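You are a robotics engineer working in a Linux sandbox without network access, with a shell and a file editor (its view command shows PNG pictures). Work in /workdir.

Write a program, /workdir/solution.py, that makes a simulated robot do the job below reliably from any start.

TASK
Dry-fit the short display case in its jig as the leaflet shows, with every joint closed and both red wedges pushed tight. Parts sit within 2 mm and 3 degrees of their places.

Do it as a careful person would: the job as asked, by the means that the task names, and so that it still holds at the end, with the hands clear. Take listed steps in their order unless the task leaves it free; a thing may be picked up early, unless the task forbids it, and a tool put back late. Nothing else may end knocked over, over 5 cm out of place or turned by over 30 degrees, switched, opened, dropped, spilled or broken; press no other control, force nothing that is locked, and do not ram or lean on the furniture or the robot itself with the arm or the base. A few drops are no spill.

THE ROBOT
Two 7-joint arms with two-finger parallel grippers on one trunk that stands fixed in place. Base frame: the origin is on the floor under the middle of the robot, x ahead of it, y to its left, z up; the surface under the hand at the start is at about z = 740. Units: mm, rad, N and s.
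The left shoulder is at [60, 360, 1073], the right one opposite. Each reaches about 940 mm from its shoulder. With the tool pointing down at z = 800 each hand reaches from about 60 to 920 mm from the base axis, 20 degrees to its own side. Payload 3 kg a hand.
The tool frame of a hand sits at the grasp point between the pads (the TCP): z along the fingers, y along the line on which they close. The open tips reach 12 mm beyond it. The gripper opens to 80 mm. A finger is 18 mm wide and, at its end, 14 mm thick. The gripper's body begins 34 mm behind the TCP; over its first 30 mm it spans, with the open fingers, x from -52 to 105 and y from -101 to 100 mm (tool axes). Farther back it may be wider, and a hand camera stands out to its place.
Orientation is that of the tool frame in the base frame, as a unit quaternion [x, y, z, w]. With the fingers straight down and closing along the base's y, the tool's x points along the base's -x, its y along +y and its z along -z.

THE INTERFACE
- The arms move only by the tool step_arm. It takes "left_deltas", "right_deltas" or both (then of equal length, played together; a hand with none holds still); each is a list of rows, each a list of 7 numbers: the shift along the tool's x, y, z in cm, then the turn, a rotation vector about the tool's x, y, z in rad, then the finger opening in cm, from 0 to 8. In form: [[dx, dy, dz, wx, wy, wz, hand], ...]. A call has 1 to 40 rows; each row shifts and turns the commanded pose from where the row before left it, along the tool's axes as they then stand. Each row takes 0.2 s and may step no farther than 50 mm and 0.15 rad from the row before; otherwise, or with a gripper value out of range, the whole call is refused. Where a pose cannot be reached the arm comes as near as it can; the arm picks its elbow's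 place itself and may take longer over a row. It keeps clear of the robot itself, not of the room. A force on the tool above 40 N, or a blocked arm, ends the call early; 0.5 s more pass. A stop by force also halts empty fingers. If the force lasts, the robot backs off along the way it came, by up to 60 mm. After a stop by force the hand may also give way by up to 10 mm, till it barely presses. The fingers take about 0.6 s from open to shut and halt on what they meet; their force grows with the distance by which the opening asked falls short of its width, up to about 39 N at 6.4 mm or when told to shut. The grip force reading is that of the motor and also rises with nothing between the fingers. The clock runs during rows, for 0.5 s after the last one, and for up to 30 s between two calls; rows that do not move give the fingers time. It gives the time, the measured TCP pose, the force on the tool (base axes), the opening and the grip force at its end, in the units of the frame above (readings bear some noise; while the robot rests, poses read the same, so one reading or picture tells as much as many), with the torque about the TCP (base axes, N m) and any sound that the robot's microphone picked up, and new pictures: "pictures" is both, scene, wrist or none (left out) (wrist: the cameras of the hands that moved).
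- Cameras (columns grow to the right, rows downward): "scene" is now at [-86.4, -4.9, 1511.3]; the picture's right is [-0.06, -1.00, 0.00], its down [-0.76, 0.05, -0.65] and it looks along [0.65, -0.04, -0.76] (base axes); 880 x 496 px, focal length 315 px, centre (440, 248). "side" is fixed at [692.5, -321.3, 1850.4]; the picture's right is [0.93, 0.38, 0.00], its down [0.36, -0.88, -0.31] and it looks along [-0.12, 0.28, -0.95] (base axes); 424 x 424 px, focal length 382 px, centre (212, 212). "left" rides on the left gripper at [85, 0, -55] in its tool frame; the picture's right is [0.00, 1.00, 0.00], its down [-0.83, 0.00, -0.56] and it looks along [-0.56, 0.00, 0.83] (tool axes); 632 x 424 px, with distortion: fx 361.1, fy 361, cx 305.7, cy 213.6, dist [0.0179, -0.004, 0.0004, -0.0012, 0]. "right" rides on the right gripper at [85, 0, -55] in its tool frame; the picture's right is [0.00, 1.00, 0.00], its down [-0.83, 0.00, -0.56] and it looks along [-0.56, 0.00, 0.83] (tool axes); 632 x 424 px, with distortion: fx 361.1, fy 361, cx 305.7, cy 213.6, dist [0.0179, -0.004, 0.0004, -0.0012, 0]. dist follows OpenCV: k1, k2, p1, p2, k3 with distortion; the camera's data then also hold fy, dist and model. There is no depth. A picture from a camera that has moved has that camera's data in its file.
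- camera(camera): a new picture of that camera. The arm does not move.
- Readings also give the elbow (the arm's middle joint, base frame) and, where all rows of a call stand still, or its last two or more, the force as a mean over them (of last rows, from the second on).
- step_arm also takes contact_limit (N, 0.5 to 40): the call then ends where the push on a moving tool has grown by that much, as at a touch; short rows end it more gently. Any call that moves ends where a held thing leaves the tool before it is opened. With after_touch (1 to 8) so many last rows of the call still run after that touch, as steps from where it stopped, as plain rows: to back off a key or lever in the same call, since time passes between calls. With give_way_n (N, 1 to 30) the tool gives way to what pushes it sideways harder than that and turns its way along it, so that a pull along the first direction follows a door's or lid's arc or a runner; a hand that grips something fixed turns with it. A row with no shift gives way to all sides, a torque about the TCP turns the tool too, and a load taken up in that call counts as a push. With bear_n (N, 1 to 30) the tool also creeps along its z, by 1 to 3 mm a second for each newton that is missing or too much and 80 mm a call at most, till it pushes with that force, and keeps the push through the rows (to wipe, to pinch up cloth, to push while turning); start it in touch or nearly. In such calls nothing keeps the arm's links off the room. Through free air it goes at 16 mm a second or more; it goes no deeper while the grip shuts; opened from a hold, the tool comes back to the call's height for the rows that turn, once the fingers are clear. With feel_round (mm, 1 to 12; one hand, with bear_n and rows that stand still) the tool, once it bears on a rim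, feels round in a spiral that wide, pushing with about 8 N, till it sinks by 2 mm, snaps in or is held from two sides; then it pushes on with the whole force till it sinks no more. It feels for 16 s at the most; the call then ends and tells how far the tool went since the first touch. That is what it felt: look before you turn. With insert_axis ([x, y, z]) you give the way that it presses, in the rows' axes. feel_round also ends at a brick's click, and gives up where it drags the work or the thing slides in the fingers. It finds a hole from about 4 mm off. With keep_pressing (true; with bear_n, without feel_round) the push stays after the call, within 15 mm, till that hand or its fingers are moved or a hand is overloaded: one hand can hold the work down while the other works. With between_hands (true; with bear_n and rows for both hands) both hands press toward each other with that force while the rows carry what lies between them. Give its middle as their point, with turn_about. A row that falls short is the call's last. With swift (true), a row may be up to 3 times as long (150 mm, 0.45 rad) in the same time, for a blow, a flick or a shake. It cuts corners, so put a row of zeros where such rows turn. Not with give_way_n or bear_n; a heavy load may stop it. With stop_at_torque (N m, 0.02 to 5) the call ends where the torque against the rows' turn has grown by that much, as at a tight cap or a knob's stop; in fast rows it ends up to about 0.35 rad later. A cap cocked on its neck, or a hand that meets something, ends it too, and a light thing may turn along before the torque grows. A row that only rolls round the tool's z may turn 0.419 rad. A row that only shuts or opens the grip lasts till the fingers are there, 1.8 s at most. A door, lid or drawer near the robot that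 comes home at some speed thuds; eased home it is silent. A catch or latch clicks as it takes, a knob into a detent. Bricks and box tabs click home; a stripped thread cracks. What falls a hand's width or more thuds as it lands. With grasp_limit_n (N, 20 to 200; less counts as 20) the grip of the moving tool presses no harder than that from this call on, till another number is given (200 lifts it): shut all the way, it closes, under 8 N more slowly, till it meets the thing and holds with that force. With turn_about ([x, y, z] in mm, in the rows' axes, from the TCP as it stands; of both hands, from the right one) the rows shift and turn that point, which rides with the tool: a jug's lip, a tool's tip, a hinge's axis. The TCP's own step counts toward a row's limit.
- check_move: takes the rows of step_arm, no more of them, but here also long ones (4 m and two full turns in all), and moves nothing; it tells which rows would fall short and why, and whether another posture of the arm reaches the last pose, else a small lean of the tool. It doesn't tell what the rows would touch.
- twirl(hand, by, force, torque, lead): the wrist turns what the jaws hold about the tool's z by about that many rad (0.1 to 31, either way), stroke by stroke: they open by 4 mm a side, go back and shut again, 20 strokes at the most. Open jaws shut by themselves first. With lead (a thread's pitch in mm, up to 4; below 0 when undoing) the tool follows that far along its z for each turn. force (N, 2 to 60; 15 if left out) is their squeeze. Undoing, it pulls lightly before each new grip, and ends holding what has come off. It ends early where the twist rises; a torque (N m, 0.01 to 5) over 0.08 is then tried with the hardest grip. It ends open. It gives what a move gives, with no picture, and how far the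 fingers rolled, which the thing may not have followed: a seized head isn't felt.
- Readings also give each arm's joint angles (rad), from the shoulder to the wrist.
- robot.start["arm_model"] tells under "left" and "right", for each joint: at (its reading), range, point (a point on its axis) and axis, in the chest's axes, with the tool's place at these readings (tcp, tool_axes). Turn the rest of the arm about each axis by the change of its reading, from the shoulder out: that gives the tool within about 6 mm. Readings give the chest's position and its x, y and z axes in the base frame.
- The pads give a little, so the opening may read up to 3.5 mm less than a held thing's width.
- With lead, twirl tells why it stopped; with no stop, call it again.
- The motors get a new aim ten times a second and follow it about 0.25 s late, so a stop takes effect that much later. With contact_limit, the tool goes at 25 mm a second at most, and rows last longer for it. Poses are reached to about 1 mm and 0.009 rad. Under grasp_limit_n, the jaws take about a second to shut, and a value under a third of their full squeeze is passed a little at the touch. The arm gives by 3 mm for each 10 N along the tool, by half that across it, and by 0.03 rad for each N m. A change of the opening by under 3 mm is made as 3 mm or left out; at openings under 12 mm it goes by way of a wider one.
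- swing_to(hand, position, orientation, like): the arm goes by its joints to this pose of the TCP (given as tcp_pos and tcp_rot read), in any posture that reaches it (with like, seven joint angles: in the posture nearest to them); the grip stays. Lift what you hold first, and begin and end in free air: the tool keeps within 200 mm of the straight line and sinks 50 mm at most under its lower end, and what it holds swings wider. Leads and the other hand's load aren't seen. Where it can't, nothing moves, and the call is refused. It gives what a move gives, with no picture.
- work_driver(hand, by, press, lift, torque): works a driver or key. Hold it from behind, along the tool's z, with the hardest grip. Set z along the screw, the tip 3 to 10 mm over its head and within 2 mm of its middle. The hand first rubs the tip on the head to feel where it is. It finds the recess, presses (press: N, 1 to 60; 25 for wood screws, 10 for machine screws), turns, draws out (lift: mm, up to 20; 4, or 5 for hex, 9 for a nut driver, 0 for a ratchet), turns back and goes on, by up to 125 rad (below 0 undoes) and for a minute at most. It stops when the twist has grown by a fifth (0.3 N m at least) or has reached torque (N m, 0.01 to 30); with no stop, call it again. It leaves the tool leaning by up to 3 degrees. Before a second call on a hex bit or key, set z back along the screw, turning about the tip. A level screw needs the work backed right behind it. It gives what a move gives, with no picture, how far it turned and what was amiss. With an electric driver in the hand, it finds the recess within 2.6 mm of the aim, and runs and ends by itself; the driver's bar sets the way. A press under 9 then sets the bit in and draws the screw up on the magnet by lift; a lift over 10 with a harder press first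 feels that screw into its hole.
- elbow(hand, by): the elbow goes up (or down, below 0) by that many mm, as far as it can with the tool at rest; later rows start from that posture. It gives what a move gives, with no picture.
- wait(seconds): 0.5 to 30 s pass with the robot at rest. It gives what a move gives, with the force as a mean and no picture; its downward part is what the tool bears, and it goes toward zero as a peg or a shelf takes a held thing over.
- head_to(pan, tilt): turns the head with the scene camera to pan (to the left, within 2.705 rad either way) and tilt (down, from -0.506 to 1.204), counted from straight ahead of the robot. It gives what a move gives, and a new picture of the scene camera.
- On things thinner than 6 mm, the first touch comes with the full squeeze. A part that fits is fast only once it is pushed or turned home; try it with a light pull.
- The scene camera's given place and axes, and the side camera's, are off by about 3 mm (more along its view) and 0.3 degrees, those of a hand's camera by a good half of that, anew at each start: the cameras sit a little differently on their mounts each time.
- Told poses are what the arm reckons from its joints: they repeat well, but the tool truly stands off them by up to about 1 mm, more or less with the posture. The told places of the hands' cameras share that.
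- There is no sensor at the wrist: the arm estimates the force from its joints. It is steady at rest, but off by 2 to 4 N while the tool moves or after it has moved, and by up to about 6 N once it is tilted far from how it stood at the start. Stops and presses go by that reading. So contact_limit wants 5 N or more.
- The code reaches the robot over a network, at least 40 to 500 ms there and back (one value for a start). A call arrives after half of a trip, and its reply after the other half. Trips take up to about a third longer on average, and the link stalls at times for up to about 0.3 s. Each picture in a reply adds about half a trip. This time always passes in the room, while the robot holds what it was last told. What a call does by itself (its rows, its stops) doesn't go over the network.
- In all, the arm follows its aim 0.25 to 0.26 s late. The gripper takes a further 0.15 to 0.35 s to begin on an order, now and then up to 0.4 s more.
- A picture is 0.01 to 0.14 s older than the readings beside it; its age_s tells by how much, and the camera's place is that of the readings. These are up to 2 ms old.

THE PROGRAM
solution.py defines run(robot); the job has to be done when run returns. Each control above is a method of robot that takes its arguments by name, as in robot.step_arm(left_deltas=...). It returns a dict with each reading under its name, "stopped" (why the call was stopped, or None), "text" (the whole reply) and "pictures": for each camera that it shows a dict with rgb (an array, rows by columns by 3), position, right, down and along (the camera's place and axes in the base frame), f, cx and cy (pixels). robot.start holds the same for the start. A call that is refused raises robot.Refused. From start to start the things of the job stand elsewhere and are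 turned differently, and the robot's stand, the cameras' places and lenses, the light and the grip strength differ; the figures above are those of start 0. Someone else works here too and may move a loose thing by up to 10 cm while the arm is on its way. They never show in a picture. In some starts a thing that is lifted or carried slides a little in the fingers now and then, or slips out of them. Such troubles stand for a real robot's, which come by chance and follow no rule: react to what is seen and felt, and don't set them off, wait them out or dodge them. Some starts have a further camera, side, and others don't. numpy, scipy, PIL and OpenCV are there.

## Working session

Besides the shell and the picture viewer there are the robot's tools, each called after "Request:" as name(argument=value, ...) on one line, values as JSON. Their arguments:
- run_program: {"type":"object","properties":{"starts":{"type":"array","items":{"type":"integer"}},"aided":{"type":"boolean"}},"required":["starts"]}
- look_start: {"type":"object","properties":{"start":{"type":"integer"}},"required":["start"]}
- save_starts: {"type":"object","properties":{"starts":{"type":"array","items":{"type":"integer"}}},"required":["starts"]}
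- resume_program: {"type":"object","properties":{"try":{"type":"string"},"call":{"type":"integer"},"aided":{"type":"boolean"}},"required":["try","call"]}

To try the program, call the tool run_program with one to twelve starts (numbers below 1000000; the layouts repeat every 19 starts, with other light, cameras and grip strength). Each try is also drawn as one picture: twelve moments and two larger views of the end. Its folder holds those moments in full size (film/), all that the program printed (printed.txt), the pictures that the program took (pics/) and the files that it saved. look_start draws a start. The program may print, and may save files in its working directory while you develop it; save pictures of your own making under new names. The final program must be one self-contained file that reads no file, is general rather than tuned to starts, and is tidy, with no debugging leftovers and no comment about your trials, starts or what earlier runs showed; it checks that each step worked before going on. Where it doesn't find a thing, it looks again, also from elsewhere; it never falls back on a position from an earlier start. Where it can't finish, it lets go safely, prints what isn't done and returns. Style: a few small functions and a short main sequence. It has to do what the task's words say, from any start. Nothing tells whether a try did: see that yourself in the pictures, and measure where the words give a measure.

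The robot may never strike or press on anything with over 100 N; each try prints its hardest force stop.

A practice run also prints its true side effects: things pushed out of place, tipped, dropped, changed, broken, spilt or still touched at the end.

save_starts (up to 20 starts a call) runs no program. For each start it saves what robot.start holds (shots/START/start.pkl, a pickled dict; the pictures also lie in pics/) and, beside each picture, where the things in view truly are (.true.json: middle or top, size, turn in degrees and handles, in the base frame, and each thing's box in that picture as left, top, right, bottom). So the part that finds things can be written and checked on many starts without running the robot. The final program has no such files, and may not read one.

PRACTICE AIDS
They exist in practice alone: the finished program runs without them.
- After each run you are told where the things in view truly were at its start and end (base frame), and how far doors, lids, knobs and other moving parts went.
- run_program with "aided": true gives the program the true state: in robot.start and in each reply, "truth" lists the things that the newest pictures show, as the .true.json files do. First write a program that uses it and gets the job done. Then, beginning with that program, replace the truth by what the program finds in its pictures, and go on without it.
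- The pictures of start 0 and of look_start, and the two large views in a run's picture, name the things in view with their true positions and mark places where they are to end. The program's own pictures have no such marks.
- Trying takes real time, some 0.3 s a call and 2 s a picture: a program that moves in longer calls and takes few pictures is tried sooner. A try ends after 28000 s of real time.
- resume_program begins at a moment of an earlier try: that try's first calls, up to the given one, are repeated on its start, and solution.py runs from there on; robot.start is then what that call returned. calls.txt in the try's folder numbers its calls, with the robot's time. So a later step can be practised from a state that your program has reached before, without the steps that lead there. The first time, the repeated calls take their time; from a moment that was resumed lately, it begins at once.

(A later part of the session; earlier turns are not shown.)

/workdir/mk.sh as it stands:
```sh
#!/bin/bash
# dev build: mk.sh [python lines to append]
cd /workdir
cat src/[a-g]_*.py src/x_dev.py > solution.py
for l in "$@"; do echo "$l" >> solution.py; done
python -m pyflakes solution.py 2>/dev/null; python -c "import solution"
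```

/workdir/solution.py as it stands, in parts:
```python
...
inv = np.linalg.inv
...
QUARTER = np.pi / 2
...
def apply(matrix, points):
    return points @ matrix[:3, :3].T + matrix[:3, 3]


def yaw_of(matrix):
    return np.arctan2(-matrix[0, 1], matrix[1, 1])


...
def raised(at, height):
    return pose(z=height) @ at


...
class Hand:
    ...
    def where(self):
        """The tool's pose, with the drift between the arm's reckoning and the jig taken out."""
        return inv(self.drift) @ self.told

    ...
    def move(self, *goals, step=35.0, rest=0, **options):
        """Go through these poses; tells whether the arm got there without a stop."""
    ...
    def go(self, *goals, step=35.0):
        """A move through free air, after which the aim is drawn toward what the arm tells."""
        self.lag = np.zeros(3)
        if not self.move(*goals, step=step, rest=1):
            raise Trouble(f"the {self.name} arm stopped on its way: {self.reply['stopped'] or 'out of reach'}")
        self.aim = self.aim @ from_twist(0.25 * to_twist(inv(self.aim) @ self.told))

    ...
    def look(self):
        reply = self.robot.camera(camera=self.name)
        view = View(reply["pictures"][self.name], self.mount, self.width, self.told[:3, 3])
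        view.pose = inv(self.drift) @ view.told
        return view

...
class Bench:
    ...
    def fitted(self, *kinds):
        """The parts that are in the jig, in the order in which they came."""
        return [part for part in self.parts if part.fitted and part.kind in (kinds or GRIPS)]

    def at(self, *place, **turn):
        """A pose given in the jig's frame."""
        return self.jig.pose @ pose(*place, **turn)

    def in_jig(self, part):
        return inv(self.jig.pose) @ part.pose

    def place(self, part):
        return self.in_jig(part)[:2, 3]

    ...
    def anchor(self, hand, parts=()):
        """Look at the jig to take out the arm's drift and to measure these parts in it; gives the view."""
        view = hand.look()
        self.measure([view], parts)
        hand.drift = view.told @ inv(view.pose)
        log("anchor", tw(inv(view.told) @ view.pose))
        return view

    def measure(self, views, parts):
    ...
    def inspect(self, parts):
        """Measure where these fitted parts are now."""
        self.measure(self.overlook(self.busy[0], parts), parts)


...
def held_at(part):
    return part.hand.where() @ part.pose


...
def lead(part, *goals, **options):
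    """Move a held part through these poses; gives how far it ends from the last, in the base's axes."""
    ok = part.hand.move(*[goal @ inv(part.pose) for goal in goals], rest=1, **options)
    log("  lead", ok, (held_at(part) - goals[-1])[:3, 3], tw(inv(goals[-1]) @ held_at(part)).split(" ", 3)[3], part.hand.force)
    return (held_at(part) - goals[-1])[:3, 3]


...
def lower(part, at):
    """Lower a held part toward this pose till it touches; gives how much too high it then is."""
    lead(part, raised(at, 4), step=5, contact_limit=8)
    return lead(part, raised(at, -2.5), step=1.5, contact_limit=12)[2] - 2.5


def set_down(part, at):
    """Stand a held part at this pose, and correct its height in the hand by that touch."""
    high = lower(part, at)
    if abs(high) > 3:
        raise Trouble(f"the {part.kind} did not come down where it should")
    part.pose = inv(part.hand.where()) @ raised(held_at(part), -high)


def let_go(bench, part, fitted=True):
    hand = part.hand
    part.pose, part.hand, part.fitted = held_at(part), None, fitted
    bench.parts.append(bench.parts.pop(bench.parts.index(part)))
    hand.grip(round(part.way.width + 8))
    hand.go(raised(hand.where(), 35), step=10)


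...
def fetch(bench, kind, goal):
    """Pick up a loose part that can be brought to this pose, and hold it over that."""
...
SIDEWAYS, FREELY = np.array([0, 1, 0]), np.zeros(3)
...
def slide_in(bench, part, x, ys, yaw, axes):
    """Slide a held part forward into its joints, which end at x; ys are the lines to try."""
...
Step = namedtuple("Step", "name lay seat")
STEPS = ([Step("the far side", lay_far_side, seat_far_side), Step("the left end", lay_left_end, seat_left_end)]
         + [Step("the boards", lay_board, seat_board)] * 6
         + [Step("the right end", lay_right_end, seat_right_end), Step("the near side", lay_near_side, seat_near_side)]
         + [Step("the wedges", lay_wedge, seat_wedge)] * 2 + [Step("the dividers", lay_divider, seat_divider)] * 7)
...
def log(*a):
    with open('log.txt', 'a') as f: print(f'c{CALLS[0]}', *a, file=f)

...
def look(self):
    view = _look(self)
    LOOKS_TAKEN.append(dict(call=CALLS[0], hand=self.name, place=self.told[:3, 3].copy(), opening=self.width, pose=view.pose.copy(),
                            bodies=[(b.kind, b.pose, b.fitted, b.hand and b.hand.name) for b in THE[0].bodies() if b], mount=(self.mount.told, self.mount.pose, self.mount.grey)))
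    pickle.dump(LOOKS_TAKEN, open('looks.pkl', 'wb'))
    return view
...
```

```bash
cd /workdir; for s in 35 42 32 37 43; do echo "== $s"; awk '/== 2 the/{f=1} /== 8 /{f=0} f' runs/024_start$s/log.txt | grep -E "==|measured board" | awk '/==/{if(l)print l; l=""} /measured/{l=$4" "$5" "$6} END{print l}' | tr '\n' ' '; echo; done
cat > tmp/exp1.py <<'E'

def J(bench, part):
    m = inv(bench.jig.pose) @ held_at(part)
    return f'{m[0,3]:.1f},{m[1,3]:.1f},{m[2,3]:.1f} y{(np.degrees(yaw_of(m))+45)%90-45:.2f} F{part.hand.force[0]:.0f},{part.hand.force[1]:.0f},{part.hand.force[2]:.0f}'
def probe(bench, part, x, yaw, z, legs, limit):
    hand = part.hand
    quiet = log
    y = legs[0][1]
    for back in (24, 21, 18):
        goal = bench.at(x - back, y, z, yaw) @ inv(part.pose)
        hand.move(goal, step=2, rest=1, contact_limit=15)
        hand.lag = (hand.lag + 0.7 * (goal - hand.where())[:3, 3] * SIDEWAYS).clip(-2, 2)
    out = [J(bench, part)]
    for short, y in legs:
        ok = hand.move(bench.at(x - short, y, z, yaw) @ inv(part.pose), step=1.2, rest=2, contact_limit=limit)
        out.append(('' if ok else 'STOP ') + J(bench, part))
        if not ok: break
    hand.move(bench.at(x - 24, y, z, yaw) @ inv(part.pose), step=2, rest=1, contact_limit=30)
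    return ' | '.join(out)

def lay_right_end(bench):
    side = bench.fitted("side")[0]
    y0 = bench.place(side)[1] - 152
    start = bench.at(-27, y0 - 2, 0, np.pi)
    part = fetch(bench, "end", start)
    set_down(part, start)
    for z in (-0.8, -2.0):
        for d in (1.0, 1.7, 2.4, 3.1, 3.8, 0.3, -0.4):
            log('PROBE end', z, d, round(y0, 2), probe(bench, part, 0.5, np.pi, z, [(s, y0 - d) for s in (13.5, 10, 6)], 12))
        bench.anchor(part.hand, [side]); y0 = bench.place(side)[1] - 152
    slide_in(bench, part, 0.5, y0 - 1.2 + np.array([0, 0.7, -0.7]), np.pi, SIDEWAYS)
    lead(part, bench.at(1.5, y0 - 2, -0.8, np.pi + 0.012), step=1, contact_limit=20)
    let_go(bench, part)

def tips(bench):
    t = [apply(bench.in_jig(end), np.array([[-72, 0, 0], [72, 0, 0]])) for end in bench.fitted("end")]
    return [tip[tip[:, 0].argmin(), 1] for tip in t]

def lay_near_side(bench):
    bench.inspect(bench.fitted("board"))
    L, R = tips(bench)
    start = bench.at(-97, L - 153, 0, QUARTER)
    part = fetch(bench, "side", start)
    set_down(part, start)
    for z, d, d2 in ((-0.8, 1.0, -0.3), (-0.8, 1.0, 1.0), (-2, 1.0, 1.0), (-2, 1.6, 1.6), (-2, 1.6, -0.3), (-2, 0.4, 0.4), (-0.8, 0.4, 0.4), (-0.8, 1.6, 1.6)):
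        log('PROBE side', z, d, d2, round(L, 2), round(R, 2), probe(bench, part, -71.5, QUARTER, z, [(13.5, L - 152 - d), (9, L - 152 - d), (7, L - 152 - d2), (2, L - 152 - d2), (-1.5, L - 152 - d2)], 14))
        back = part.hand.where()
        part.hand.go(raised(back, 60), step=10)
        held = part.pose
        views = []
        for y in (-100, 100):
            part.hand.go(bench.at(-97, y, 110, QUARTER) @ inv(part.pose)); views.append(part.hand.look())
        try: bench.measure(views, bench.fitted("end"))
        except Trouble: pass
        L, R = tips(bench)
        part.hand.go(raised(back, 60), raised(back, 6), step=20)
        lower(part, bench.at(-95.5, L - 153, 0, QUARTER))
    raise SystemExit
STEPS[8] = Step("the right end", lay_right_end, seat_right_end); STEPS[9] = Step("the near side", lay_near_side, None)
_run2 = run
def run(robot):
    with suppress(SystemExit): _run2(robot)
E
./mk.sh; cat tmp/exp1.py >> solution.py; python -c "import solution"
```

```text
== 35
(1.46,120.60,6.07 yaw -0.07 (1.54,72.28,6.02 yaw 0.01 (1.28,24.06,5.86 yaw 0.03 (1.66,-22.77,5.89 yaw -0.20 (1.30,-70.78,5.84 yaw 0.15 (1.62,-118.78,5.56 yaw 0.20 
== 42
(1.74,119.25,5.62 yaw 0.02 (1.28,72.22,5.72 yaw 0.18 (1.28,24.90,6.02 yaw 0.02 (0.60,-22.52,6.65 yaw -0.39 (1.13,-70.47,6.08 yaw -0.10 (0.88,-118.79,6.34 yaw 0.50 
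== 32
(1.70,119.50,5.37 yaw 0.22 (1.38,71.99,5.69 yaw 0.33 (0.97,24.31,6.03 yaw 0.14 (0.79,-23.83,6.04 yaw 0.44 (0.03,-70.66,7.26 yaw 0.50 (1.13,-119.09,5.74 yaw 0.43 
== 37
(1.59,120.42,5.88 yaw 0.21 (1.79,72.00,5.81 yaw -0.04 (1.71,24.70,5.40 yaw 0.24 (1.71,-22.91,5.54 yaw 0.07 (1.66,-70.64,5.38 yaw 0.13 (1.70,-118.34,5.63 yaw 0.19 
== 43
(0.99,120.45,6.26 yaw 0.08 (1.63,72.72,5.53 yaw 0.33 (0.76,24.61,6.54 yaw 0.60 (0.86,-23.66,6.07 yaw 0.13 (0.32,-69.91,7.09 yaw 0.17 (0.87,-118.88,6.10 yaw 0.30 
```

Request:
run_program(starts=[35,36,42,43])

```text
start 35: the program ran to its end; ended at 1011 s after 510 calls; force stops 1, the hardest at 41 N; side effects: case side2 is still touched; picture: runs/025_start35/film.png
truly, at the start (base frame, mm): grooved cherry side middle [685.0, 178.0, 766.0], turned -85.0 degrees; grooved cherry side middle [758.0, 151.0, 766.0], turned 89.0 degrees; cherry end piece middle [480.0, 384.0, 766.0], turned 89.0 degrees; red wedge middle [676.0, -222.0, 752.0], turned 162.0 degrees; cherry end piece middle [491.0, -59.0, 766.0], turned -89.0 degrees; red wedge middle [665.0, -105.0, 752.0], turned 175.0 degrees; walnut back board middle [528.0, 609.0, 759.0], turned -90.0 degrees; walnut back board middle [528.0, 531.0, 759.0], turned -90.0 degrees; walnut back board middle [529.0, 453.0, 759.0], turned -90.0 degrees; walnut back board middle [703.0, 610.0, 759.0], turned -90.0 degrees; walnut back board middle [703.0, 532.0, 759.0], turned -90.0 degrees; walnut back board middle [704.0, 454.0, 759.0], turned -90.0 degrees; short maple divider middle [498.0, -164.0, 769.0], turned -105.0 degrees; short maple divider middle [491.0, -193.0, 769.0], turned -105.0 degrees; short maple divider middle [483.0, -222.0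, 769.0], turned -105.0 degrees; short maple divider middle [475.0, -251.0, 769.0], turned -105.0 degrees
truly, at the end (base frame, mm): grooved cherry side middle [612.0, 161.0, 778.0], turned -90.0 degrees; grooved cherry side middle [445.0, 159.0, 778.0], turned 90.0 degrees; cherry end piece middle [539.0, 312.0, 778.0], turned 90.0 degrees; red wedge middle [676.0, -222.0, 752.0], turned 162.0 degrees; cherry end piece middle [540.0, 9.0, 778.0], turned -90.0 degrees; red wedge middle [665.0, -105.0, 752.0], turned 175.0 degrees; walnut back board middle [538.0, 89.0, 761.0], turned -90.0 degrees; walnut back board middle [539.0, 184.0, 761.0], turned -90.0 degrees; walnut back board middle [541.0, 280.0, 761.0], turned -90.0 degrees; walnut back board middle [537.0, 42.0, 761.0], turned -90.0 degrees; walnut back board middle [538.0, 137.0, 761.0], turned -90.0 degrees; walnut back board middle [540.0, 232.0, 761.0], turned -90.0 degrees; short maple divider middle [498.0, -164.0, 769.0], turned -105.0 degrees; short maple divider middle [491.0, -193.0, 769.0], turned -105.0 degrees; short maple divider middle [483.0, -222.0, 769.0], turned -105.0 degrees; short maple divider middle [475.0, -251.0, 769.0], turned -105.0 degrees

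start 36: the program ran to its end; ended at 1627 s after 780 calls; force stops 0; side effects: case side2 is still touched; picture: runs/025_start36/film.png
truly, at the start (base frame, mm): grooved cherry side middle [779.0, -10.0, 766.0], turned -95.0 degrees; grooved cherry side middle [829.0, -4.0, 766.0], turned 89.0 degrees; cherry end piece middle [741.0, 238.0, 766.0], turned -98.0 degrees; red wedge middle [828.0, -276.0, 752.0], turned -106.0 degrees; cherry end piece middle [617.0, -228.0, 766.0], turned -89.0 degrees; red wedge middle [748.0, -303.0, 752.0], turned -77.0 degrees; walnut back board middle [555.0, 474.0, 759.0], turned -79.0 degrees; walnut back board middle [571.0, 398.0, 759.0], turned -79.0 degrees; walnut back board middle [586.0, 321.0, 759.0], turned -79.0 degrees; walnut back board middle [727.0, 509.0, 759.0], turned -79.0 degrees; walnut back board middle [742.0, 432.0, 759.0], turned -79.0 degrees; walnut back board middle [758.0, 356.0, 759.0], turned -79.0 degrees; short maple divider middle [587.0, -274.0, 769.0], turned -92.0 degrees; short maple divider middle [587.0, -304.0, 769.0], turned -92.0 degrees; short maple divider middle [586.0, -334.0, 769.0], turned -92.0 degrees; short maple divider middle [585.0, -364.0, 769.0], turned -92.0 degrees
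truly, at the end (base frame, mm): grooved cherry side middle [712.0, 10.0, 778.0], turned -90.0 degrees; grooved cherry side middle [544.0, 12.0, 778.0], turned 89.0 degrees; cherry end piece middle [640.0, -142.0, 778.0], turned -90.0 degrees; red wedge middle [828.0, -276.0, 752.0], turned -106.0 degrees; cherry end piece middle [621.0, 162.0, 778.0], turned 88.0 degrees; red wedge middle [748.0, -303.0, 752.0], turned -77.0 degrees; walnut back board middle [637.0, -63.0, 761.0], turned -90.0 degrees; walnut back board middle [638.0, 32.0, 761.0], turned -90.0 degrees; walnut back board middle [640.0, 128.0, 761.0], turned -90.0 degrees; walnut back board middle [639.0, -110.0, 761.0], turned -90.0 degrees; walnut back board middle [637.0, -15.0, 761.0], turned -90.0 degrees; walnut back board middle [638.0, 80.0, 761.0], turned -90.0 degrees; short maple divider middle [587.0, -274.0, 769.0], turned -92.0 degrees; short maple divider middle [587.0, -304.0, 769.0], turned -92.0 degrees; short maple divider middle [586.0, -334.0, 769.0], turned -92.0 degrees; short maple divider middle [585.0, -364.0, 769.0], turned -92.0 degrees
8: a side is not where it was put.
8: a side is not where it was put.

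start 42: the program ran to its end; ended at 926 s after 499 calls; force stops 0; side effects: case side2 is still touched; picture: runs/025_start42/film.png
truly, at the start (base frame, mm): grooved cherry side middle [683.0, 18.0, 766.0], turned -88.0 degrees; grooved cherry side middle [738.0, 110.0, 766.0], turned 84.0 degrees; cherry end piece middle [458.0, 245.0, 766.0], turned 97.0 degrees; red wedge middle [787.0, -302.0, 752.0], turned -100.0 degrees; cherry end piece middle [545.0, -228.0, 766.0], turned -90.0 degrees; red wedge middle [684.0, -226.0, 752.0], turned 66.0 degrees; walnut back board middle [535.0, 499.0, 759.0], turned -94.0 degrees; walnut back board middle [530.0, 421.0, 759.0], turned -94.0 degrees; walnut back board middle [524.0, 343.0, 759.0], turned -94.0 degrees; walnut back board middle [710.0, 487.0, 759.0], turned -94.0 degrees; walnut back board middle [704.0, 409.0, 759.0], turned -94.0 degrees; walnut back board middle [699.0, 331.0, 759.0], turned -94.0 degrees; short maple divider middle [550.0, -294.0, 769.0], turned -106.0 degrees; short maple divider middle [542.0, -323.0, 769.0], turned -106.0 degrees; short maple divider middle [534.0, -352.0, 769.0], turned -106.0 degrees; short maple divider middle [526.0, -381.0, 769.0], turned -106.0 degrees
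truly, at the end (base frame, mm): grooved cherry side middle [612.0, 10.0, 778.0], turned -90.0 degrees; grooved cherry side middle [445.0, 8.0, 778.0], turned 90.0 degrees; cherry end piece middle [539.0, 162.0, 778.0], turned 90.0 degrees; red wedge middle [787.0, -302.0, 752.0], turned -100.0 degrees; cherry end piece middle [540.0, -143.0, 778.0], turned -90.0 degrees; red wedge middle [684.0, -226.0, 752.0], turned 66.0 degrees; walnut back board middle [540.0, -61.0, 761.0], turned -90.0 degrees; walnut back board middle [540.0, 34.0, 761.0], turned -90.0 degrees; walnut back board middle [541.0, 130.0, 761.0], turned -90.0 degrees; walnut back board middle [540.0, -108.0, 761.0], turned -90.0 degrees; walnut back board middle [540.0, -13.0, 761.0], turned -90.0 degrees; walnut back board middle [540.0, 82.0, 761.0], turned -90.0 degrees; short maple divider middle [550.0, -294.0, 769.0], turned -106.0 degrees; short maple divider middle [542.0, -323.0, 769.0], turned -106.0 degrees; short maple divider middle [534.0, -352.0, 769.0], turned -106.0 degrees; short maple divider middle [526.0, -381.0, 769.0], turned -106.0 degrees

start 43: the program ran to its end; ended at 1551 s after 717 calls; force stops 0; side effects: case side2 is still touched; picture: runs/025_start43/film.png
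truly, at the start (base frame, mm): grooved cherry side middle [722.0, 77.0, 766.0], turned -89.0 degrees; grooved cherry side middle [791.0, 166.0, 766.0], turned 103.0 degrees; cherry end piece middle [632.0, 290.0, 766.0], turned 94.0 degrees; red wedge middle [807.0, -120.0, 752.0], turned 72.0 degrees; cherry end piece middle [798.0, -352.0, 766.0], turned -86.0 degrees; red wedge middle [729.0, -251.0, 752.0], turned 116.0 degrees; walnut back board middle [511.0, 539.0, 759.0], turned -91.0 degrees; walnut back board middle [510.0, 461.0, 759.0], turned -91.0 degrees; walnut back board middle [509.0, 383.0, 759.0], turned -91.0 degrees; walnut back board middle [686.0, 536.0, 759.0], turned -91.0 degrees; walnut back board middle [685.0, 458.0, 759.0], turned -91.0 degrees; walnut back board middle [684.0, 380.0, 759.0], turned -91.0 degrees; short maple divider middle [565.0, -224.0, 769.0], turned -107.0 degrees; short maple divider middle [557.0, -253.0, 769.0], turned -107.0 degrees; short maple divider middle [548.0, -281.0, 769.0], turned -107.0 degrees; short maple divider middle [540.0, -310.0, 769.0], turned -107.0 degrees
truly, at the end (base frame, mm): grooved cherry side middle [662.0, 60.0, 778.0], turned -90.0 degrees; grooved cherry side middle [495.0, 56.0, 778.0], turned 90.0 degrees; cherry end piece middle [586.0, 211.0, 778.0], turned 91.0 degrees; red wedge middle [807.0, -120.0, 752.0], turned 72.0 degrees; cherry end piece middle [590.0, -92.0, 778.0], turned -90.0 degrees; red wedge middle [729.0, -251.0, 752.0], turned 116.0 degrees; walnut back board middle [586.0, -12.0, 761.0], turned -90.0 degrees; walnut back board middle [588.0, 83.0, 761.0], turned -90.0 degrees; walnut back board middle [591.0, 178.0, 761.0], turned -90.0 degrees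; walnut back board middle [585.0, -60.0, 761.0], turned -90.0 degrees; walnut back board middle [587.0, 35.0, 761.0], turned -90.0 degrees; walnut back board middle [589.0, 130.0, 761.0], turned -90.0 degrees; short maple divider middle [565.0, -224.0, 769.0], turned -107.0 degrees; short maple divider middle [557.0, -253.0, 769.0], turned -107.0 degrees; short maple divider middle [548.0, -281.0, 769.0], turned -107.0 degrees; short maple divider middle [540.0, -310.0, 769.0], turned -107.0 degrees
6: the board did not come down where it should.
8: a side is not where it was put.
```

```bash
cd /workdir; for s in 35 42 43 36; do echo "== $s"; grep "PROBE end" runs/025_start$s/log.txt | head -14 | cut -d' ' -f4- | cut -c1-170; done
```

```text
== 35
-0.8 1.0 -151.44 -17.2,-152.2,0.1 y0.05 F1,-2,2 | -12.7,-151.9,-0.1 y0.05 F-2,-1,6 | -9.2,-151.9,-0.0 y0.05 F-1,-1,-0 | -4.8,-152.1,0.4 y0.05 F-1,-1,0
-0.8 1.7 -151.44 -17.7,-153.1,-0.1 y0.05 F-1,-1,2 | -12.8,-153.5,-0.1 y0.05 F-3,-2,3 | STOP -12.9,-153.5,-0.0 y0.05 F-2,-1,0
-0.8 2.4 -151.44 -17.2,-153.5,0.1 y0.05 F-1,-0,2 | -13.0,-153.5,-0.0 y0.05 F1,-1,2 | STOP -13.0,-153.5,-0.0 y0.05 F1,-0,0
-0.8 3.1 -151.44 -17.7,-154.8,-0.3 y0.05 F-1,0,2 | -13.1,-154.1,-0.1 y0.05 F-0,0,2 | STOP -13.1,-154.2,-0.0 y0.05 F-2,1,-1
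-0.8 3.8 -151.44 -17.4,-155.2,-0.0 y0.05 F0,-0,2 | -13.6,-155.0,-0.2 y0.05 F-4,-0,4 | STOP -13.7,-155.0,-0.1 y0.05 F-1,-0,1
-0.8 0.3 -151.44 -16.6,-150.8,-0.1 y0.05 F-2,-2,3 | -12.0,-151.8,-0.4 y0.16 F-1,-1,3 | -8.5,-151.3,-0.2 y0.05 F-3,-1,4 | -5.0,-151.7,-0.2 y0.05 F-2,-0,6
-0.8 -0.4 -151.44 -16.9,-150.4,-0.2 y0.05 F-3,0,3 | -15.3,-151.2,-0.4 y0.05 F-5,0,4 | -8.9,-151.2,-0.3 y0.05 F-1,0,2 | -4.7,-151.0,-0.3 y0.05 F-1,-0,2
-2.0 1.0 -151.17 -16.4,-152.5,-0.2 y0.05 F-3,0,10 | -12.5,-152.1,-0.1 y0.05 F-3,-1,7 | -8.7,-151.7,-0.3 y0.05 F1,-1,4 | -4.5,-151.5,-0.2 y0.05 F-4,-1,5
-2.0 1.7 -151.17 -16.9,-153.0,-0.4 y-0.06 F-3,-1,5 | -13.0,-152.8,-0.6 y-0.06 F-2,-2,5 | -9.4,-152.7,-0.4 y0.16 F-4,0,7 | -4.2,-152.7,-0.4 y0.05 F-4,-2,5
-2.0 2.4 -151.17 -17.1,-153.8,-0.5 y-0.06 F-2,-1,5 | -12.7,-153.0,-0.5 y-0.06 F-3,-1,5 | -12.6,-153.0,-0.5 y0.05 F-10,1,8 | -5.3,-152.9,-0.5 y0.05 F-1,-1,4
-2.0 3.1 -151.17 -16.7,-153.4,-0.6 y-0.06 F-1,-2,2 | -12.9,-154.2,-0.8 y-0.06 F-4,-1,4 | STOP -12.8,-154.2,-0.8 y0.05 F-0,-1,0
-2.0 3.8 -151.17 -17.4,-155.1,-0.6 y0.05 F1,-2,3 | -12.8,-154.4,-0.8 y0.05 F-2,-2,5 | -12.8,-154.8,-0.9 y0.28 F-10,1,11 | STOP -12.8,-154.6,-0.9 y0.28 F-4,-1,4
-2.0 0.3 -151.17 -17.0,-151.0,-0.8 y-0.29 F-3,-0,8 | -14.8,-151.5,-1.0 y-0.29 F-6,-0,7 | -9.9,-151.4,-0.8 y-0.29 F-4,-1,7 | -4.9,-151.4,-0.9 y-0.29 F-2,-1,5
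-2.0 -0.4 -151.17 -17.6,-151.2,-1.1 y-0.29 F-4,0,8 | -12.5,-151.4,-1.1 y-0.29 F-1,-1,7 | -9.5,-151.2,-0.8 y-0.29 F-4,-1,10 | -5.2,-151.4,-1.1 y-0.29 F0,-2,3
== 42
-0.8 1.0 -151.69 -17.1,-152.7,0.2 y0.14 F-2,0,3 | -12.5,-153.0,0.1 y0.14 F-2,1,3 | -9.1,-153.2,0.3 y0.14 F0,-0,2 | -5.4,-152.9,0.3 y0.14 F-0,-1,3
-0.8 1.7 -151.69 -17.9,-153.7,-0.1 y0.14 F-0,-0,2 | -12.7,-153.2,0.4 y0.14 F-2,0,4 | -11.2,-153.5,0.0 y0.37 F-4,2,6 | -5.2,-152.8,-0.1 y0.14 F-3,1,4
-0.8 2.4 -151.69 -17.6,-153.8,0.0 y0.14 F-1,1,2 | -12.9,-154.0,0.0 y0.14 F0,1,3 | -12.8,-154.5,-0.0 y0.37 F-6,3,3 | STOP -13.1,-154.6,-0.2 y0.48 F-0,3,3
-0.8 3.1 -151.69 -17.2,-155.0,-0.0 y-0.20 F0,-0,2 | -13.0,-154.5,0.0 y-0.09 F-4,2,5 | -13.0,-154.6,-0.1 y0.02 F-10,2,8 | STOP -13.0,-154.7,-0.1 y0.25 F-2,2,2
-0.8 3.8 -151.69 -17.7,-155.7,-0.1 y0.14 F-2,2,4 | -13.1,-155.4,-0.0 y0.14 F-3,1,4 | STOP -13.1,-155.6,-0.0 y0.37 F-0,2,2
-0.8 0.3 -151.69 -17.5,-152.0,-0.1 y-0.20 F-2,1,4 | -13.0,-151.5,-0.2 y-0.20 F-0,0,4 | -9.2,-151.3,-0.2 y-0.20 F1,1,2 | -5.6,-151.4,-0.1 y-0.20 F-1,1,6
-0.8 -0.4 -151.69 -17.7,-151.3,-0.3 y-0.20 F0,-0,0 | -12.3,-151.3,-0.0 y-0.20 F1,0,0 | -9.6,-150.9,-0.2 y-0.20 F-0,2,2 | -5.3,-150.8,-0.2 y-0.20 F0,2,2
-2.0 1.0 -151.71 -17.4,-153.5,-0.1 y-0.22 F-1,-1,4 | -12.6,-152.5,-0.2 y-0.22 F-3,0,6 | -9.3,-152.0,-0.2 y-0.22 F-2,1,7 | -5.2,-152.4,-0.2 y-0.10 F2,1,3
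-2.0 1.7 -151.71 -18.6,-154.2,-0.4 y-0.22 F-3,0,5 | -12.9,-153.8,-0.4 y-0.22 F-2,-1,4 | -11.8,-153.9,-0.4 y-0.33 F-7,1,8 | -5.4,-153.2,-0.3 y-0.22 F-1,3,7
-2.0 2.4 -151.71 -18.6,-155.2,-0.3 y-0.10 F-1,0,5 | -13.8,-154.0,-0.4 y-0.21 F-2,0,4 | -11.3,-153.4,-0.4 y-0.22 F-4,1,7 | -6.7,-153.7,-0.4 y0.01 F-3,2,5
-2.0 3.1 -151.71 -18.4,-155.8,-0.5 y-0.10 F-2,1,7 | -13.1,-155.1,-0.3 y-0.10 F-2,0,6 | -12.0,-154.9,-0.6 y-0.10 F-6,2,8 | -11.9,-155.3,-0.6 y0.01 F-14,4,10
-2.0 3.8 -151.71 -17.8,-156.4,-0.6 y-0.22 F-3,1,6 | -13.3,-155.7,-0.6 y-0.10 F-1,1,8 | -12.3,-155.4,-0.6 y-0.10 F-5,2,8 | STOP -12.5,-155.4,-0.6 y0.01 F1,1,1
-2.0 0.3 -151.71 -16.2,-152.3,-0.8 y-0.10 F-1,1,3 | -12.2,-151.7,-0.6 y-0.10 F-2,0,3 | -8.5,-152.1,-0.8 y-0.10 F-1,1,3 | -4.6,-152.2,-0.8 y-0.10 F-2,0,4
-2.0 -0.4 -151.71 -16.6,-151.7,-0.5 y-0.10 F-2,0,1 | -12.2,-151.2,-0.8 y-0.44 F-0,-2,0 | -9.1,-151.2,-0.8 y-0.44 F0,-1,1 | -4.4,-151.5,-0.7 y-0.22 F-2,-0,3
== 43
-0.8 1.0 -151.6 -18.2,-152.4,0.3 y-0.23 F1,2,0 | -13.5,-152.9,0.1 y-0.23 F1,1,-1 | -10.3,-152.3,0.2 y-0.23 F2,1,-2 | -5.5,-152.2,-0.1 y-0.23 F1,0,-1
-0.8 1.7 -151.6 -18.0,-153.5,0.2 y-0.23 F1,0,-0 | -13.1,-152.8,0.1 y-0.23 F1,0,-1 | -10.0,-152.6,0.3 y-0.23 F1,-0,1 | -6.1,-152.4,-0.0 y-0.23 F-0,1,-1
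-0.8 2.4 -151.6 -18.1,-153.9,0.3 y-0.23 F1,0,-2 | -13.3,-154.0,-0.0 y-0.23 F0,1,-1 | -10.2,-153.6,0.1 y-0.23 F1,0,-2 | -6.2,-153.6,0.1 y-0.23 F1,2,-0
-0.8 3.1 -151.6 -18.5,-154.4,-0.0 y-0.23 F0,0,-1 | -13.3,-154.4,0.1 y-0.23 F2,0,-1 | -10.0,-154.3,0.1 y-0.23 F2,2,-1 | -6.3,-154.8,0.2 y-0.23 F1,1,0
-0.8 3.8 -151.6 -18.3,-154.8,0.1 y-0.23 F2,0,-2 | -13.4,-155.7,-0.0 y-0.23 F1,1,-2 | -10.4,-155.3,-0.0 y-0.23 F1,0,1 | -6.0,-155.3,0.2 y-0.23 F0,0,0
-0.8 0.3 -151.6 -18.0,-151.4,-0.0 y-0.23 F0,-0,-0 | -15.2,-151.6,-0.0 y-0.11 F-6,-0,1 | -15.2,-151.5,0.1 y-0.00 F-14,-2,4 | STOP -15.3,-151.6,0.1 y0.11 F-2,0,-2
-0.8 -0.4 -151.6 -16.9,-151.1,-0.1 y-0.00 F0,0,2 | STOP -15.2,-151.0,0.1 y-0.00 F1,-0,0
-0.8 1.0 -151.6 -17.8,-153.0,-0.0 y0.07 F-0,-0,1 | -15.6,-152.8,0.2 y-0.05 F-8,2,3 | -15.5,-153.2,0.2 y0.18 F-16,3,5 | STOP -15.5,-154.3,0.3 y0.41 F-4,1,2
-0.8 1.7 -151.6 -17.2,-153.7,-0.0 y-0.28 F-1,-0,4 | -12.3,-153.0,-0.3 y-0.28 F-1,-0,2 | -8.7,-153.1,-0.0 y-0.28 F-3,0,4 | -4.9,-153.5,0.1 y-0.28 F-0,-0,5
-0.8 2.4 -151.6 -17.2,-153.8,-0.1 y-0.28 F-2,-0,4 | -12.2,-154.0,-0.4 y-0.28 F-0,0,3 | -8.7,-154.0,-0.3 y-0.28 F-2,0,3 | -4.4,-154.0,-0.3 y-0.28 F-1,-0,3
-0.8 3.1 -151.6 -16.8,-154.6,-0.3 y-0.28 F-2,0,4 | -13.2,-154.9,-0.2 y-0.16 F-5,1,5 | STOP -13.2,-155.1,-0.3 y0.07 F-1,1,5
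-0.8 3.8 -151.6 -16.6,-155.3,-0.4 y-0.05 F-2,1,6 | -13.0,-155.7,-0.2 y0.07 F-0,0,3 | STOP -13.0,-155.7,-0.2 y0.30 F-2,1,2
-0.8 0.3 -151.6 -17.1,-152.0,-0.4 y-0.28 F-3,-1,3 | -15.3,-151.9,-0.3 y-0.16 F-6,-2,3 | -15.4,-152.2,-0.2 y0.07 F-16,1,7 | -15.2,-153.7,-0.3 y0.41 F-26,2,9
-0.8 -0.4 -151.6 -17.4,-151.5,-0.2 y-0.16 F-1,1,3 | -15.1,-151.1,-0.2 y-0.05 F-5,1,3 | STOP -15.2,-151.6,-0.3 y0.41 F-1,0,0
== 36
-0.8 1.0 -151.51 -16.7,-152.1,0.1 y0.17 F-0,0,0 | -12.7,-152.8,-0.0 y0.17 F1,0,1 | -9.1,-152.8,-0.1 y0.06 F0,1,0 | -5.4,-152.5,-0.1 y0.06 F0,1,0
-0.8 1.7 -151.51 -17.0,-153.5,-0.1 y0.06 F-0,1,1 | -12.9,-153.7,-0.0 y0.17 F-1,1,2 | -12.7,-154.0,0.1 y0.29 F-11,3,4 | -12.3,-155.1,-0.1 y0.52 F-18,4,6
-0.8 2.4 -151.51 -17.1,-153.9,-0.2 y0.17 F0,2,1 | -12.9,-154.1,-0.4 y0.17 F-0,1,1 | -12.6,-154.6,-0.3 y0.29 F-10,3,3 | -12.5,-155.4,-0.2 y0.40 F-18,5,6
-0.8 3.1 -151.51 -17.5,-154.5,-0.1 y0.17 F1,0,0 | -12.8,-154.7,-0.2 y0.17 F-2,1,1 | -12.6,-155.1,-0.1 y0.40 F-8,2,3 | STOP -12.7,-155.2,-0.0 y0.52 F-2,1,1
-0.8 3.8 -151.51 -17.2,-155.6,-0.2 y-0.17 F-1,2,5 | -13.3,-155.9,-0.4 y-0.06 F-2,1,5 | STOP -13.2,-155.9,-0.4 y-0.06 F-0,0,2
-0.8 0.3 -151.51 -17.0,-151.1,-0.1 y-0.06 F-0,1,0 | -13.0,-151.7,-0.3 y-0.06 F0,1,0 | -9.8,-151.9,-0.4 y-0.06 F1,1,1 | -5.8,-151.8,-0.3 y-0.06 F1,1,1
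-0.8 -0.4 -151.51 -17.6,-150.8,-0.2 y-0.06 F1,1,2 | -14.7,-150.9,-0.3 y0.06 F-5,2,3 | -14.4,-152.5,-0.2 y0.40 F-13,4,6 | -13.4,-154.1,-0.5 y0.51 F-20,5,7
-0.8 1.0 -151.51 -16.5,-152.1,-0.2 y-0.09 F-2,1,3 | -11.9,-152.4,-0.1 y-0.09 F-1,1,4 | -8.6,-153.2,-0.0 y-0.09 F0,1,2 | -4.9,-152.7,-0.1 y-0.09 F-1,0,2
-0.8 1.7 -151.51 -17.0,-153.1,-0.4 y-0.20 F-1,-0,3 | -13.4,-153.7,-0.3 y-0.09 F-4,2,5 | -13.4,-154.2,-0.2 y0.26 F-14,4,8 | -4.4,-151.8,-0.3 y0.14 F0,2,4
-0.8 2.4 -151.51 -17.0,-153.7,-0.4 y0.03 F-0,0,3 | -13.5,-154.2,-0.6 y0.14 F-4,3,5 | -13.3,-154.5,-0.2 y0.26 F-14,4,7 | -13.3,-155.6,-0.4 y0.48 F-21,6,9
-0.8 3.1 -151.51 -17.2,-155.1,-0.5 y0.03 F-1,0,4 | -13.7,-154.6,-0.6 y0.14 F-5,3,5 | -13.6,-155.0,-0.6 y0.26 F-14,4,7 | -13.3,-155.9,-0.5 y0.37 F-22,6,9
-0.8 3.8 -151.51 -17.5,-155.2,-0.7 y0.03 F-1,1,4 | -13.4,-155.4,-0.7 y0.14 F-4,2,5 | STOP -13.6,-155.6,-0.7 y0.14 F-1,1,2
-0.8 0.3 -151.51 -17.1,-151.4,-0.8 y0.14 F0,1,-0 | -12.6,-152.5,-0.9 y0.14 F-0,1,2 | -8.8,-152.2,-0.7 y0.14 F0,1,2 | -5.3,-152.5,-0.6 y0.14 F1,1,1
-0.8 -0.4 -151.51 -17.2,-150.6,-0.6 y0.14 F0,1,0 | -14.9,-151.8,-0.6 y0.37 F-8,3,2 | -15.0,-152.5,-0.4 y0.49 F-16,4,4 | -4.4,-151.4,-0.4 y0.14 F-0,0,2
```

```bash
cd /workdir; for s in 35 42 43; do echo "== $s"; grep "PROBE side" runs/025_start$s/log.txt | cut -d' ' -f4- | cut -c1-250; done
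```

```text
== 35
-0.8 1.0 -0.3 152.74 -149.33 -89.9,0.1,-0.0 y0.27 F-1,-2,0 | -86.2,-0.7,0.2 y-0.37 F-3,-2,1 | -83.0,-0.8,-0.0 y-0.94 F-8,-1,2 | -81.8,-0.6,0.2 y-1.18 F-10,-2,2 | STOP -82.3,-0.7,0.3 y-1.67 F-4,-1,1
-0.8 1.0 1.0 152.56 -149.85 -89.2,-0.1,0.1 y0.35 F0,-2,-0 | -85.9,-0.8,0.2 y-0.46 F-4,-2,2 | -83.1,-0.9,-0.1 y-1.02 F-8,0,3 | -82.1,-0.7,0.1 y-1.18 F-10,0,4 | STOP -82.5,-0.6,0.1 y-1.51 F-4,-2,2
-2 1.0 1.0 152.26 -150.33 -89.3,-0.7,0.1 y0.27 F-2,-1,6 | -86.1,-0.5,-0.1 y-0.37 F-6,-1,8 | -82.8,-0.7,-0.1 y-1.02 F-8,0,7 | -81.9,-0.6,-0.2 y-1.18 F-13,1,8 | -81.9,-0.6,-0.1 y-1.18 F-22,-1,11 | -82.2,-0.5,0.1 y-1.18 F-31,1,16
-2 1.6 1.6 152.11 -150.57 -89.5,-1.6,-0.3 y0.27 F-2,-1,4 | -86.5,-1.1,-0.2 y-0.37 F-5,-2,6 | -83.6,-1.2,-0.4 y-0.94 F-9,1,7 | -82.8,-1.5,-0.4 y-1.18 F-15,2,8 | -82.0,-1.3,-0.1 y-1.34 F-23,0,11 | -82.1,-1.5,-0.1 y-1.34 F-32,0,14
-2 1.6 -0.3 151.54 -151.18 -89.2,-2.3,-0.4 y0.03 F-3,-1,4 | -86.3,-1.8,-0.3 y-0.37 F-5,-1,6 | -83.1,-1.8,-0.4 y-1.02 F-9,-1,6 | -81.9,-1.2,-0.3 y-1.35 F-11,-3,6 | -81.9,-0.8,-0.3 y-1.34 F-22,-4,10 | -82.1,-0.2,0.0 y-1.34 F-33,-3,13
-2 0.4 0.4 152.6 -150.39 -89.3,0.3,-0.6 y-0.13 F-1,-1,4 | -86.1,0.3,-0.5 y-0.37 F-3,0,5 | -82.7,-0.1,-0.6 y-1.18 F-7,0,6 | -82.0,0.1,-0.7 y-1.51 F-10,-1,6 | STOP -82.4,0.4,-0.6 y-1.75 F-3,1,1
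-0.8 0.4 0.4 153.26 -150.87 -89.0,1.4,-0.6 y0.03 F-2,-2,0 | -87.4,0.8,-0.5 y0.03 F-10,-1,3 | -87.7,0.9,-0.6 y-0.05 F-20,-2,6 | -87.6,0.9,-0.6 y-0.05 F-26,-1,8 | STOP -88.2,1.2,-0.6 y-0.21 F-5,-2,2
-0.8 1.6 1.6 152.9 -151.16 -88.9,-0.4,-1.0 y-0.21 F-1,-0,-1 | -85.4,-1.2,-0.9 y-0.70 F-4,-1,2 | -83.0,-0.9,-0.7 y-1.18 F-10,0,2 | -81.9,-1.2,-0.7 y-1.43 F-13,0,3 | -82.0,-1.2,-0.6 y-1.43 F-25,-1,7 | -82.2,-1.1,-0.7 y-1.51 F-32,-0,9
== 42
-0.8 1.0 -0.3 152.61 -154.47 -89.7,0.2,0.2 y-0.03 F-1,1,5 | -85.5,0.0,0.1 y-0.03 F-0,2,5 | -82.4,-0.1,0.1 y-1.01 F-4,4,6 | -80.8,0.1,0.2 y-1.17 F-6,2,6 | -73.9,0.4,-0.1 y-0.03 F-1,3,4 | -71.7,0.6,0.1 y0.13 F-4,4,4
-0.8 1.0 1.0 152.28 -152.83 -89.2,-1.4,-0.1 y-0.03 F-1,1,-0 | -85.4,-0.2,-0.2 y-0.03 F1,0,0 | -80.6,0.1,-0.1 y-0.03 F0,1,1 | -78.4,-0.1,-0.0 y-0.03 F0,1,-1 | -74.5,-0.3,0.2 y0.62 F-4,1,1 | -74.5,-0.2,0.3 y0.62 F-11,1,3
-2 1.0 1.0 152.28 -153.23 -89.9,-0.5,-0.2 y0.13 F-1,0,4 | -85.2,-0.3,-0.0 y-0.03 F-1,-1,3 | -80.5,-0.9,-0.2 y-0.03 F-1,-1,5 | -78.3,-0.3,-0.2 y-0.03 F-0,-0,4 | -74.8,-0.7,-0.1 y0.61 F-4,1,5 | -74.2,-1.0,-0.1 y0.61 F-11,2,7
-2 1.6 1.6 152.19 -153.5 -89.1,-1.2,-0.2 y0.13 F-1,1,2 | -85.2,-0.8,-0.2 y-0.03 F-1,1,4 | -80.3,-1.6,-0.2 y0.13 F-1,0,3 | -78.7,-1.4,-0.0 y0.13 F-2,0,5 | -74.6,-1.8,-0.2 y0.61 F-4,1,5 | -74.3,-1.8,-0.2 y0.61 F-11,2,7
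-2 1.6 -0.3 151.57 -154.2 -90.0,-1.9,-0.0 y0.13 F-2,2,4 | -86.5,-2.3,-0.3 y-0.36 F-5,2,4 | -86.6,-2.1,-0.3 y-0.36 F-17,4,7 | -86.5,-1.7,-0.3 y-0.44 F-21,-0,8 | STOP -82.6,0.1,-0.4 y-1.33 F-3,1,1
-2 0.4 0.4 152.29 -153.54 -88.6,0.0,-0.3 y0.61 F-0,2,4 | -85.0,0.1,-0.4 y0.61 F-2,1,4 | -80.8,-0.0,-0.4 y0.61 F-2,2,5 | -78.8,-0.0,-0.6 y0.61 F-1,2,4 | -73.1,0.2,-0.5 y0.45 F-0,2,3 | -71.7,0.2,-0.2 y0.13 F-5,2,5
-0.8 0.4 0.4 152.55 -152.95 -89.3,0.9,-0.5 y0.29 F-0,0,-0 | -84.6,0.4,-0.5 y0.13 F0,1,-0 | -80.0,-0.5,-0.5 y0.13 F0,1,0 | -78.0,-0.5,-0.4 y0.13 F-0,2,1 | -74.1,-0.5,-0.4 y0.78 F-4,2,3 | -74.1,-0.6,-0.4 y0.61 F-10,3,5
-0.8 1.6 1.6 152.3 -153.64 -89.9,-1.4,-0.6 y0.29 F1,1,-1 | -86.7,-1.6,-0.7 y-0.36 F-3,0,1 | -86.7,-1.8,-0.6 y-0.36 F-15,2,5 | -86.7,-1.9,-0.6 y-0.36 F-20,3,5 | STOP -82.5,-1.1,-0.7 y-1.73 F-1,1,0
== 43
-0.8 1.0 -0.3 152.8 -149.33 -89.4,0.7,0.1 y-0.09 F-1,-1,-1 | -85.6,-0.8,-0.0 y-0.58 F-4,-1,0 | -83.0,-0.5,0.1 y-1.23 F-8,0,1 | -81.7,-0.5,-0.1 y-1.55 F-9,-1,2 | STOP -82.0,-0.4,-0.0 y-1.87 F-3,-0,0
-0.8 1.0 1.0 152.24 -149.98 -89.6,-0.6,0.1 y0.31 F-2,-2,3 | -86.5,-0.4,-0.2 y-0.25 F-5,-0,4 | -83.2,-0.8,-0.0 y-1.06 F-8,1,3 | -82.2,-0.7,-0.3 y-1.31 F-10,1,3 | STOP -82.2,-0.6,-0.3 y-1.87 F-3,1,0
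-2 1.0 1.0 152.05 -150.42 -89.3,-1.1,-0.0 y0.07 F-2,-1,4 | -86.2,-0.8,-0.3 y-0.50 F-5,-0,5 | -82.9,-1.2,-0.2 y-1.31 F-8,0,5 | -82.5,-1.1,-0.3 y-1.55 F-10,1,6 | -81.9,-1.4,0.1 y-1.55 F-22,2,10 | -82.0,-1.5,0.1 y-1.55 F-32,3,13
-2 1.6 1.6 151.38 -150.73 -89.7,-2.3,-0.1 y0.07 F-2,-1,4 | -86.6,-2.2,-0.1 y-0.25 F-5,-2,5 | -84.1,-1.8,-0.2 y-0.90 F-12,0,7 | -83.4,-2.0,-0.3 y-1.23 F-14,0,7 | -82.2,-2.1,-0.0 y-1.55 F-22,1,10 | -82.2,-2.3,0.0 y-1.55 F-32,2,13
-2 1.6 -0.3 150.72 -150.98 -89.5,-3.4,-0.2 y0.07 F-3,-0,4 | -86.6,-3.3,-0.2 y-0.25 F-5,-1,4 | -86.7,-3.3,-0.2 y-0.25 F-17,2,8 | -86.7,-3.1,-0.1 y-0.50 F-21,-2,9 | -82.0,-2.4,-0.4 y-1.39 F-22,1,9 | -82.0,-2.5,-0.4 y-1.55 F-32,2,12
-2 0.4 0.4 151.1 -150.72 -89.4,-1.1,-0.4 y0.07 F-3,-0,5 | -85.9,-1.0,-0.2 y-0.42 F-5,0,5 | -82.2,-1.0,-0.5 y-1.39 F-8,0,6 | -81.8,-1.3,-0.2 y-1.55 F-12,2,7 | -81.8,-1.5,-0.2 y-1.55 F-22,2,10 | -81.8,-1.7,-0.2 y-1.55 F-33,4,13
-0.8 0.4 0.4 151.13 -151.22 -89.8,-1.7,-0.3 y0.07 F-1,0,1 | -86.2,-1.2,-0.5 y-0.42 F-4,-1,2 | -82.9,-1.8,-0.5 y-1.23 F-6,0,2 | -81.7,-1.7,-0.5 y-1.55 F-9,-1,2 | STOP -82.1,-1.7,-0.5 y-1.71 F-4,0,1
-0.8 1.6 1.6 150.88 -151.76 -89.2,-2.6,-0.6 y0.23 F-0,-1,-0 | -85.9,-2.6,-0.4 y-0.42 F-5,-0,1 | -83.6,-2.9,-0.7 y-1.06 F-9,1,2 | -82.3,-2.8,-0.5 y-1.23 F-11,1,2 | -81.9,-3.0,-0.4 y-1.39 F-22,2,6 | -82.0,-3.2,-0.4 y-1.39 F-32,4,9
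```

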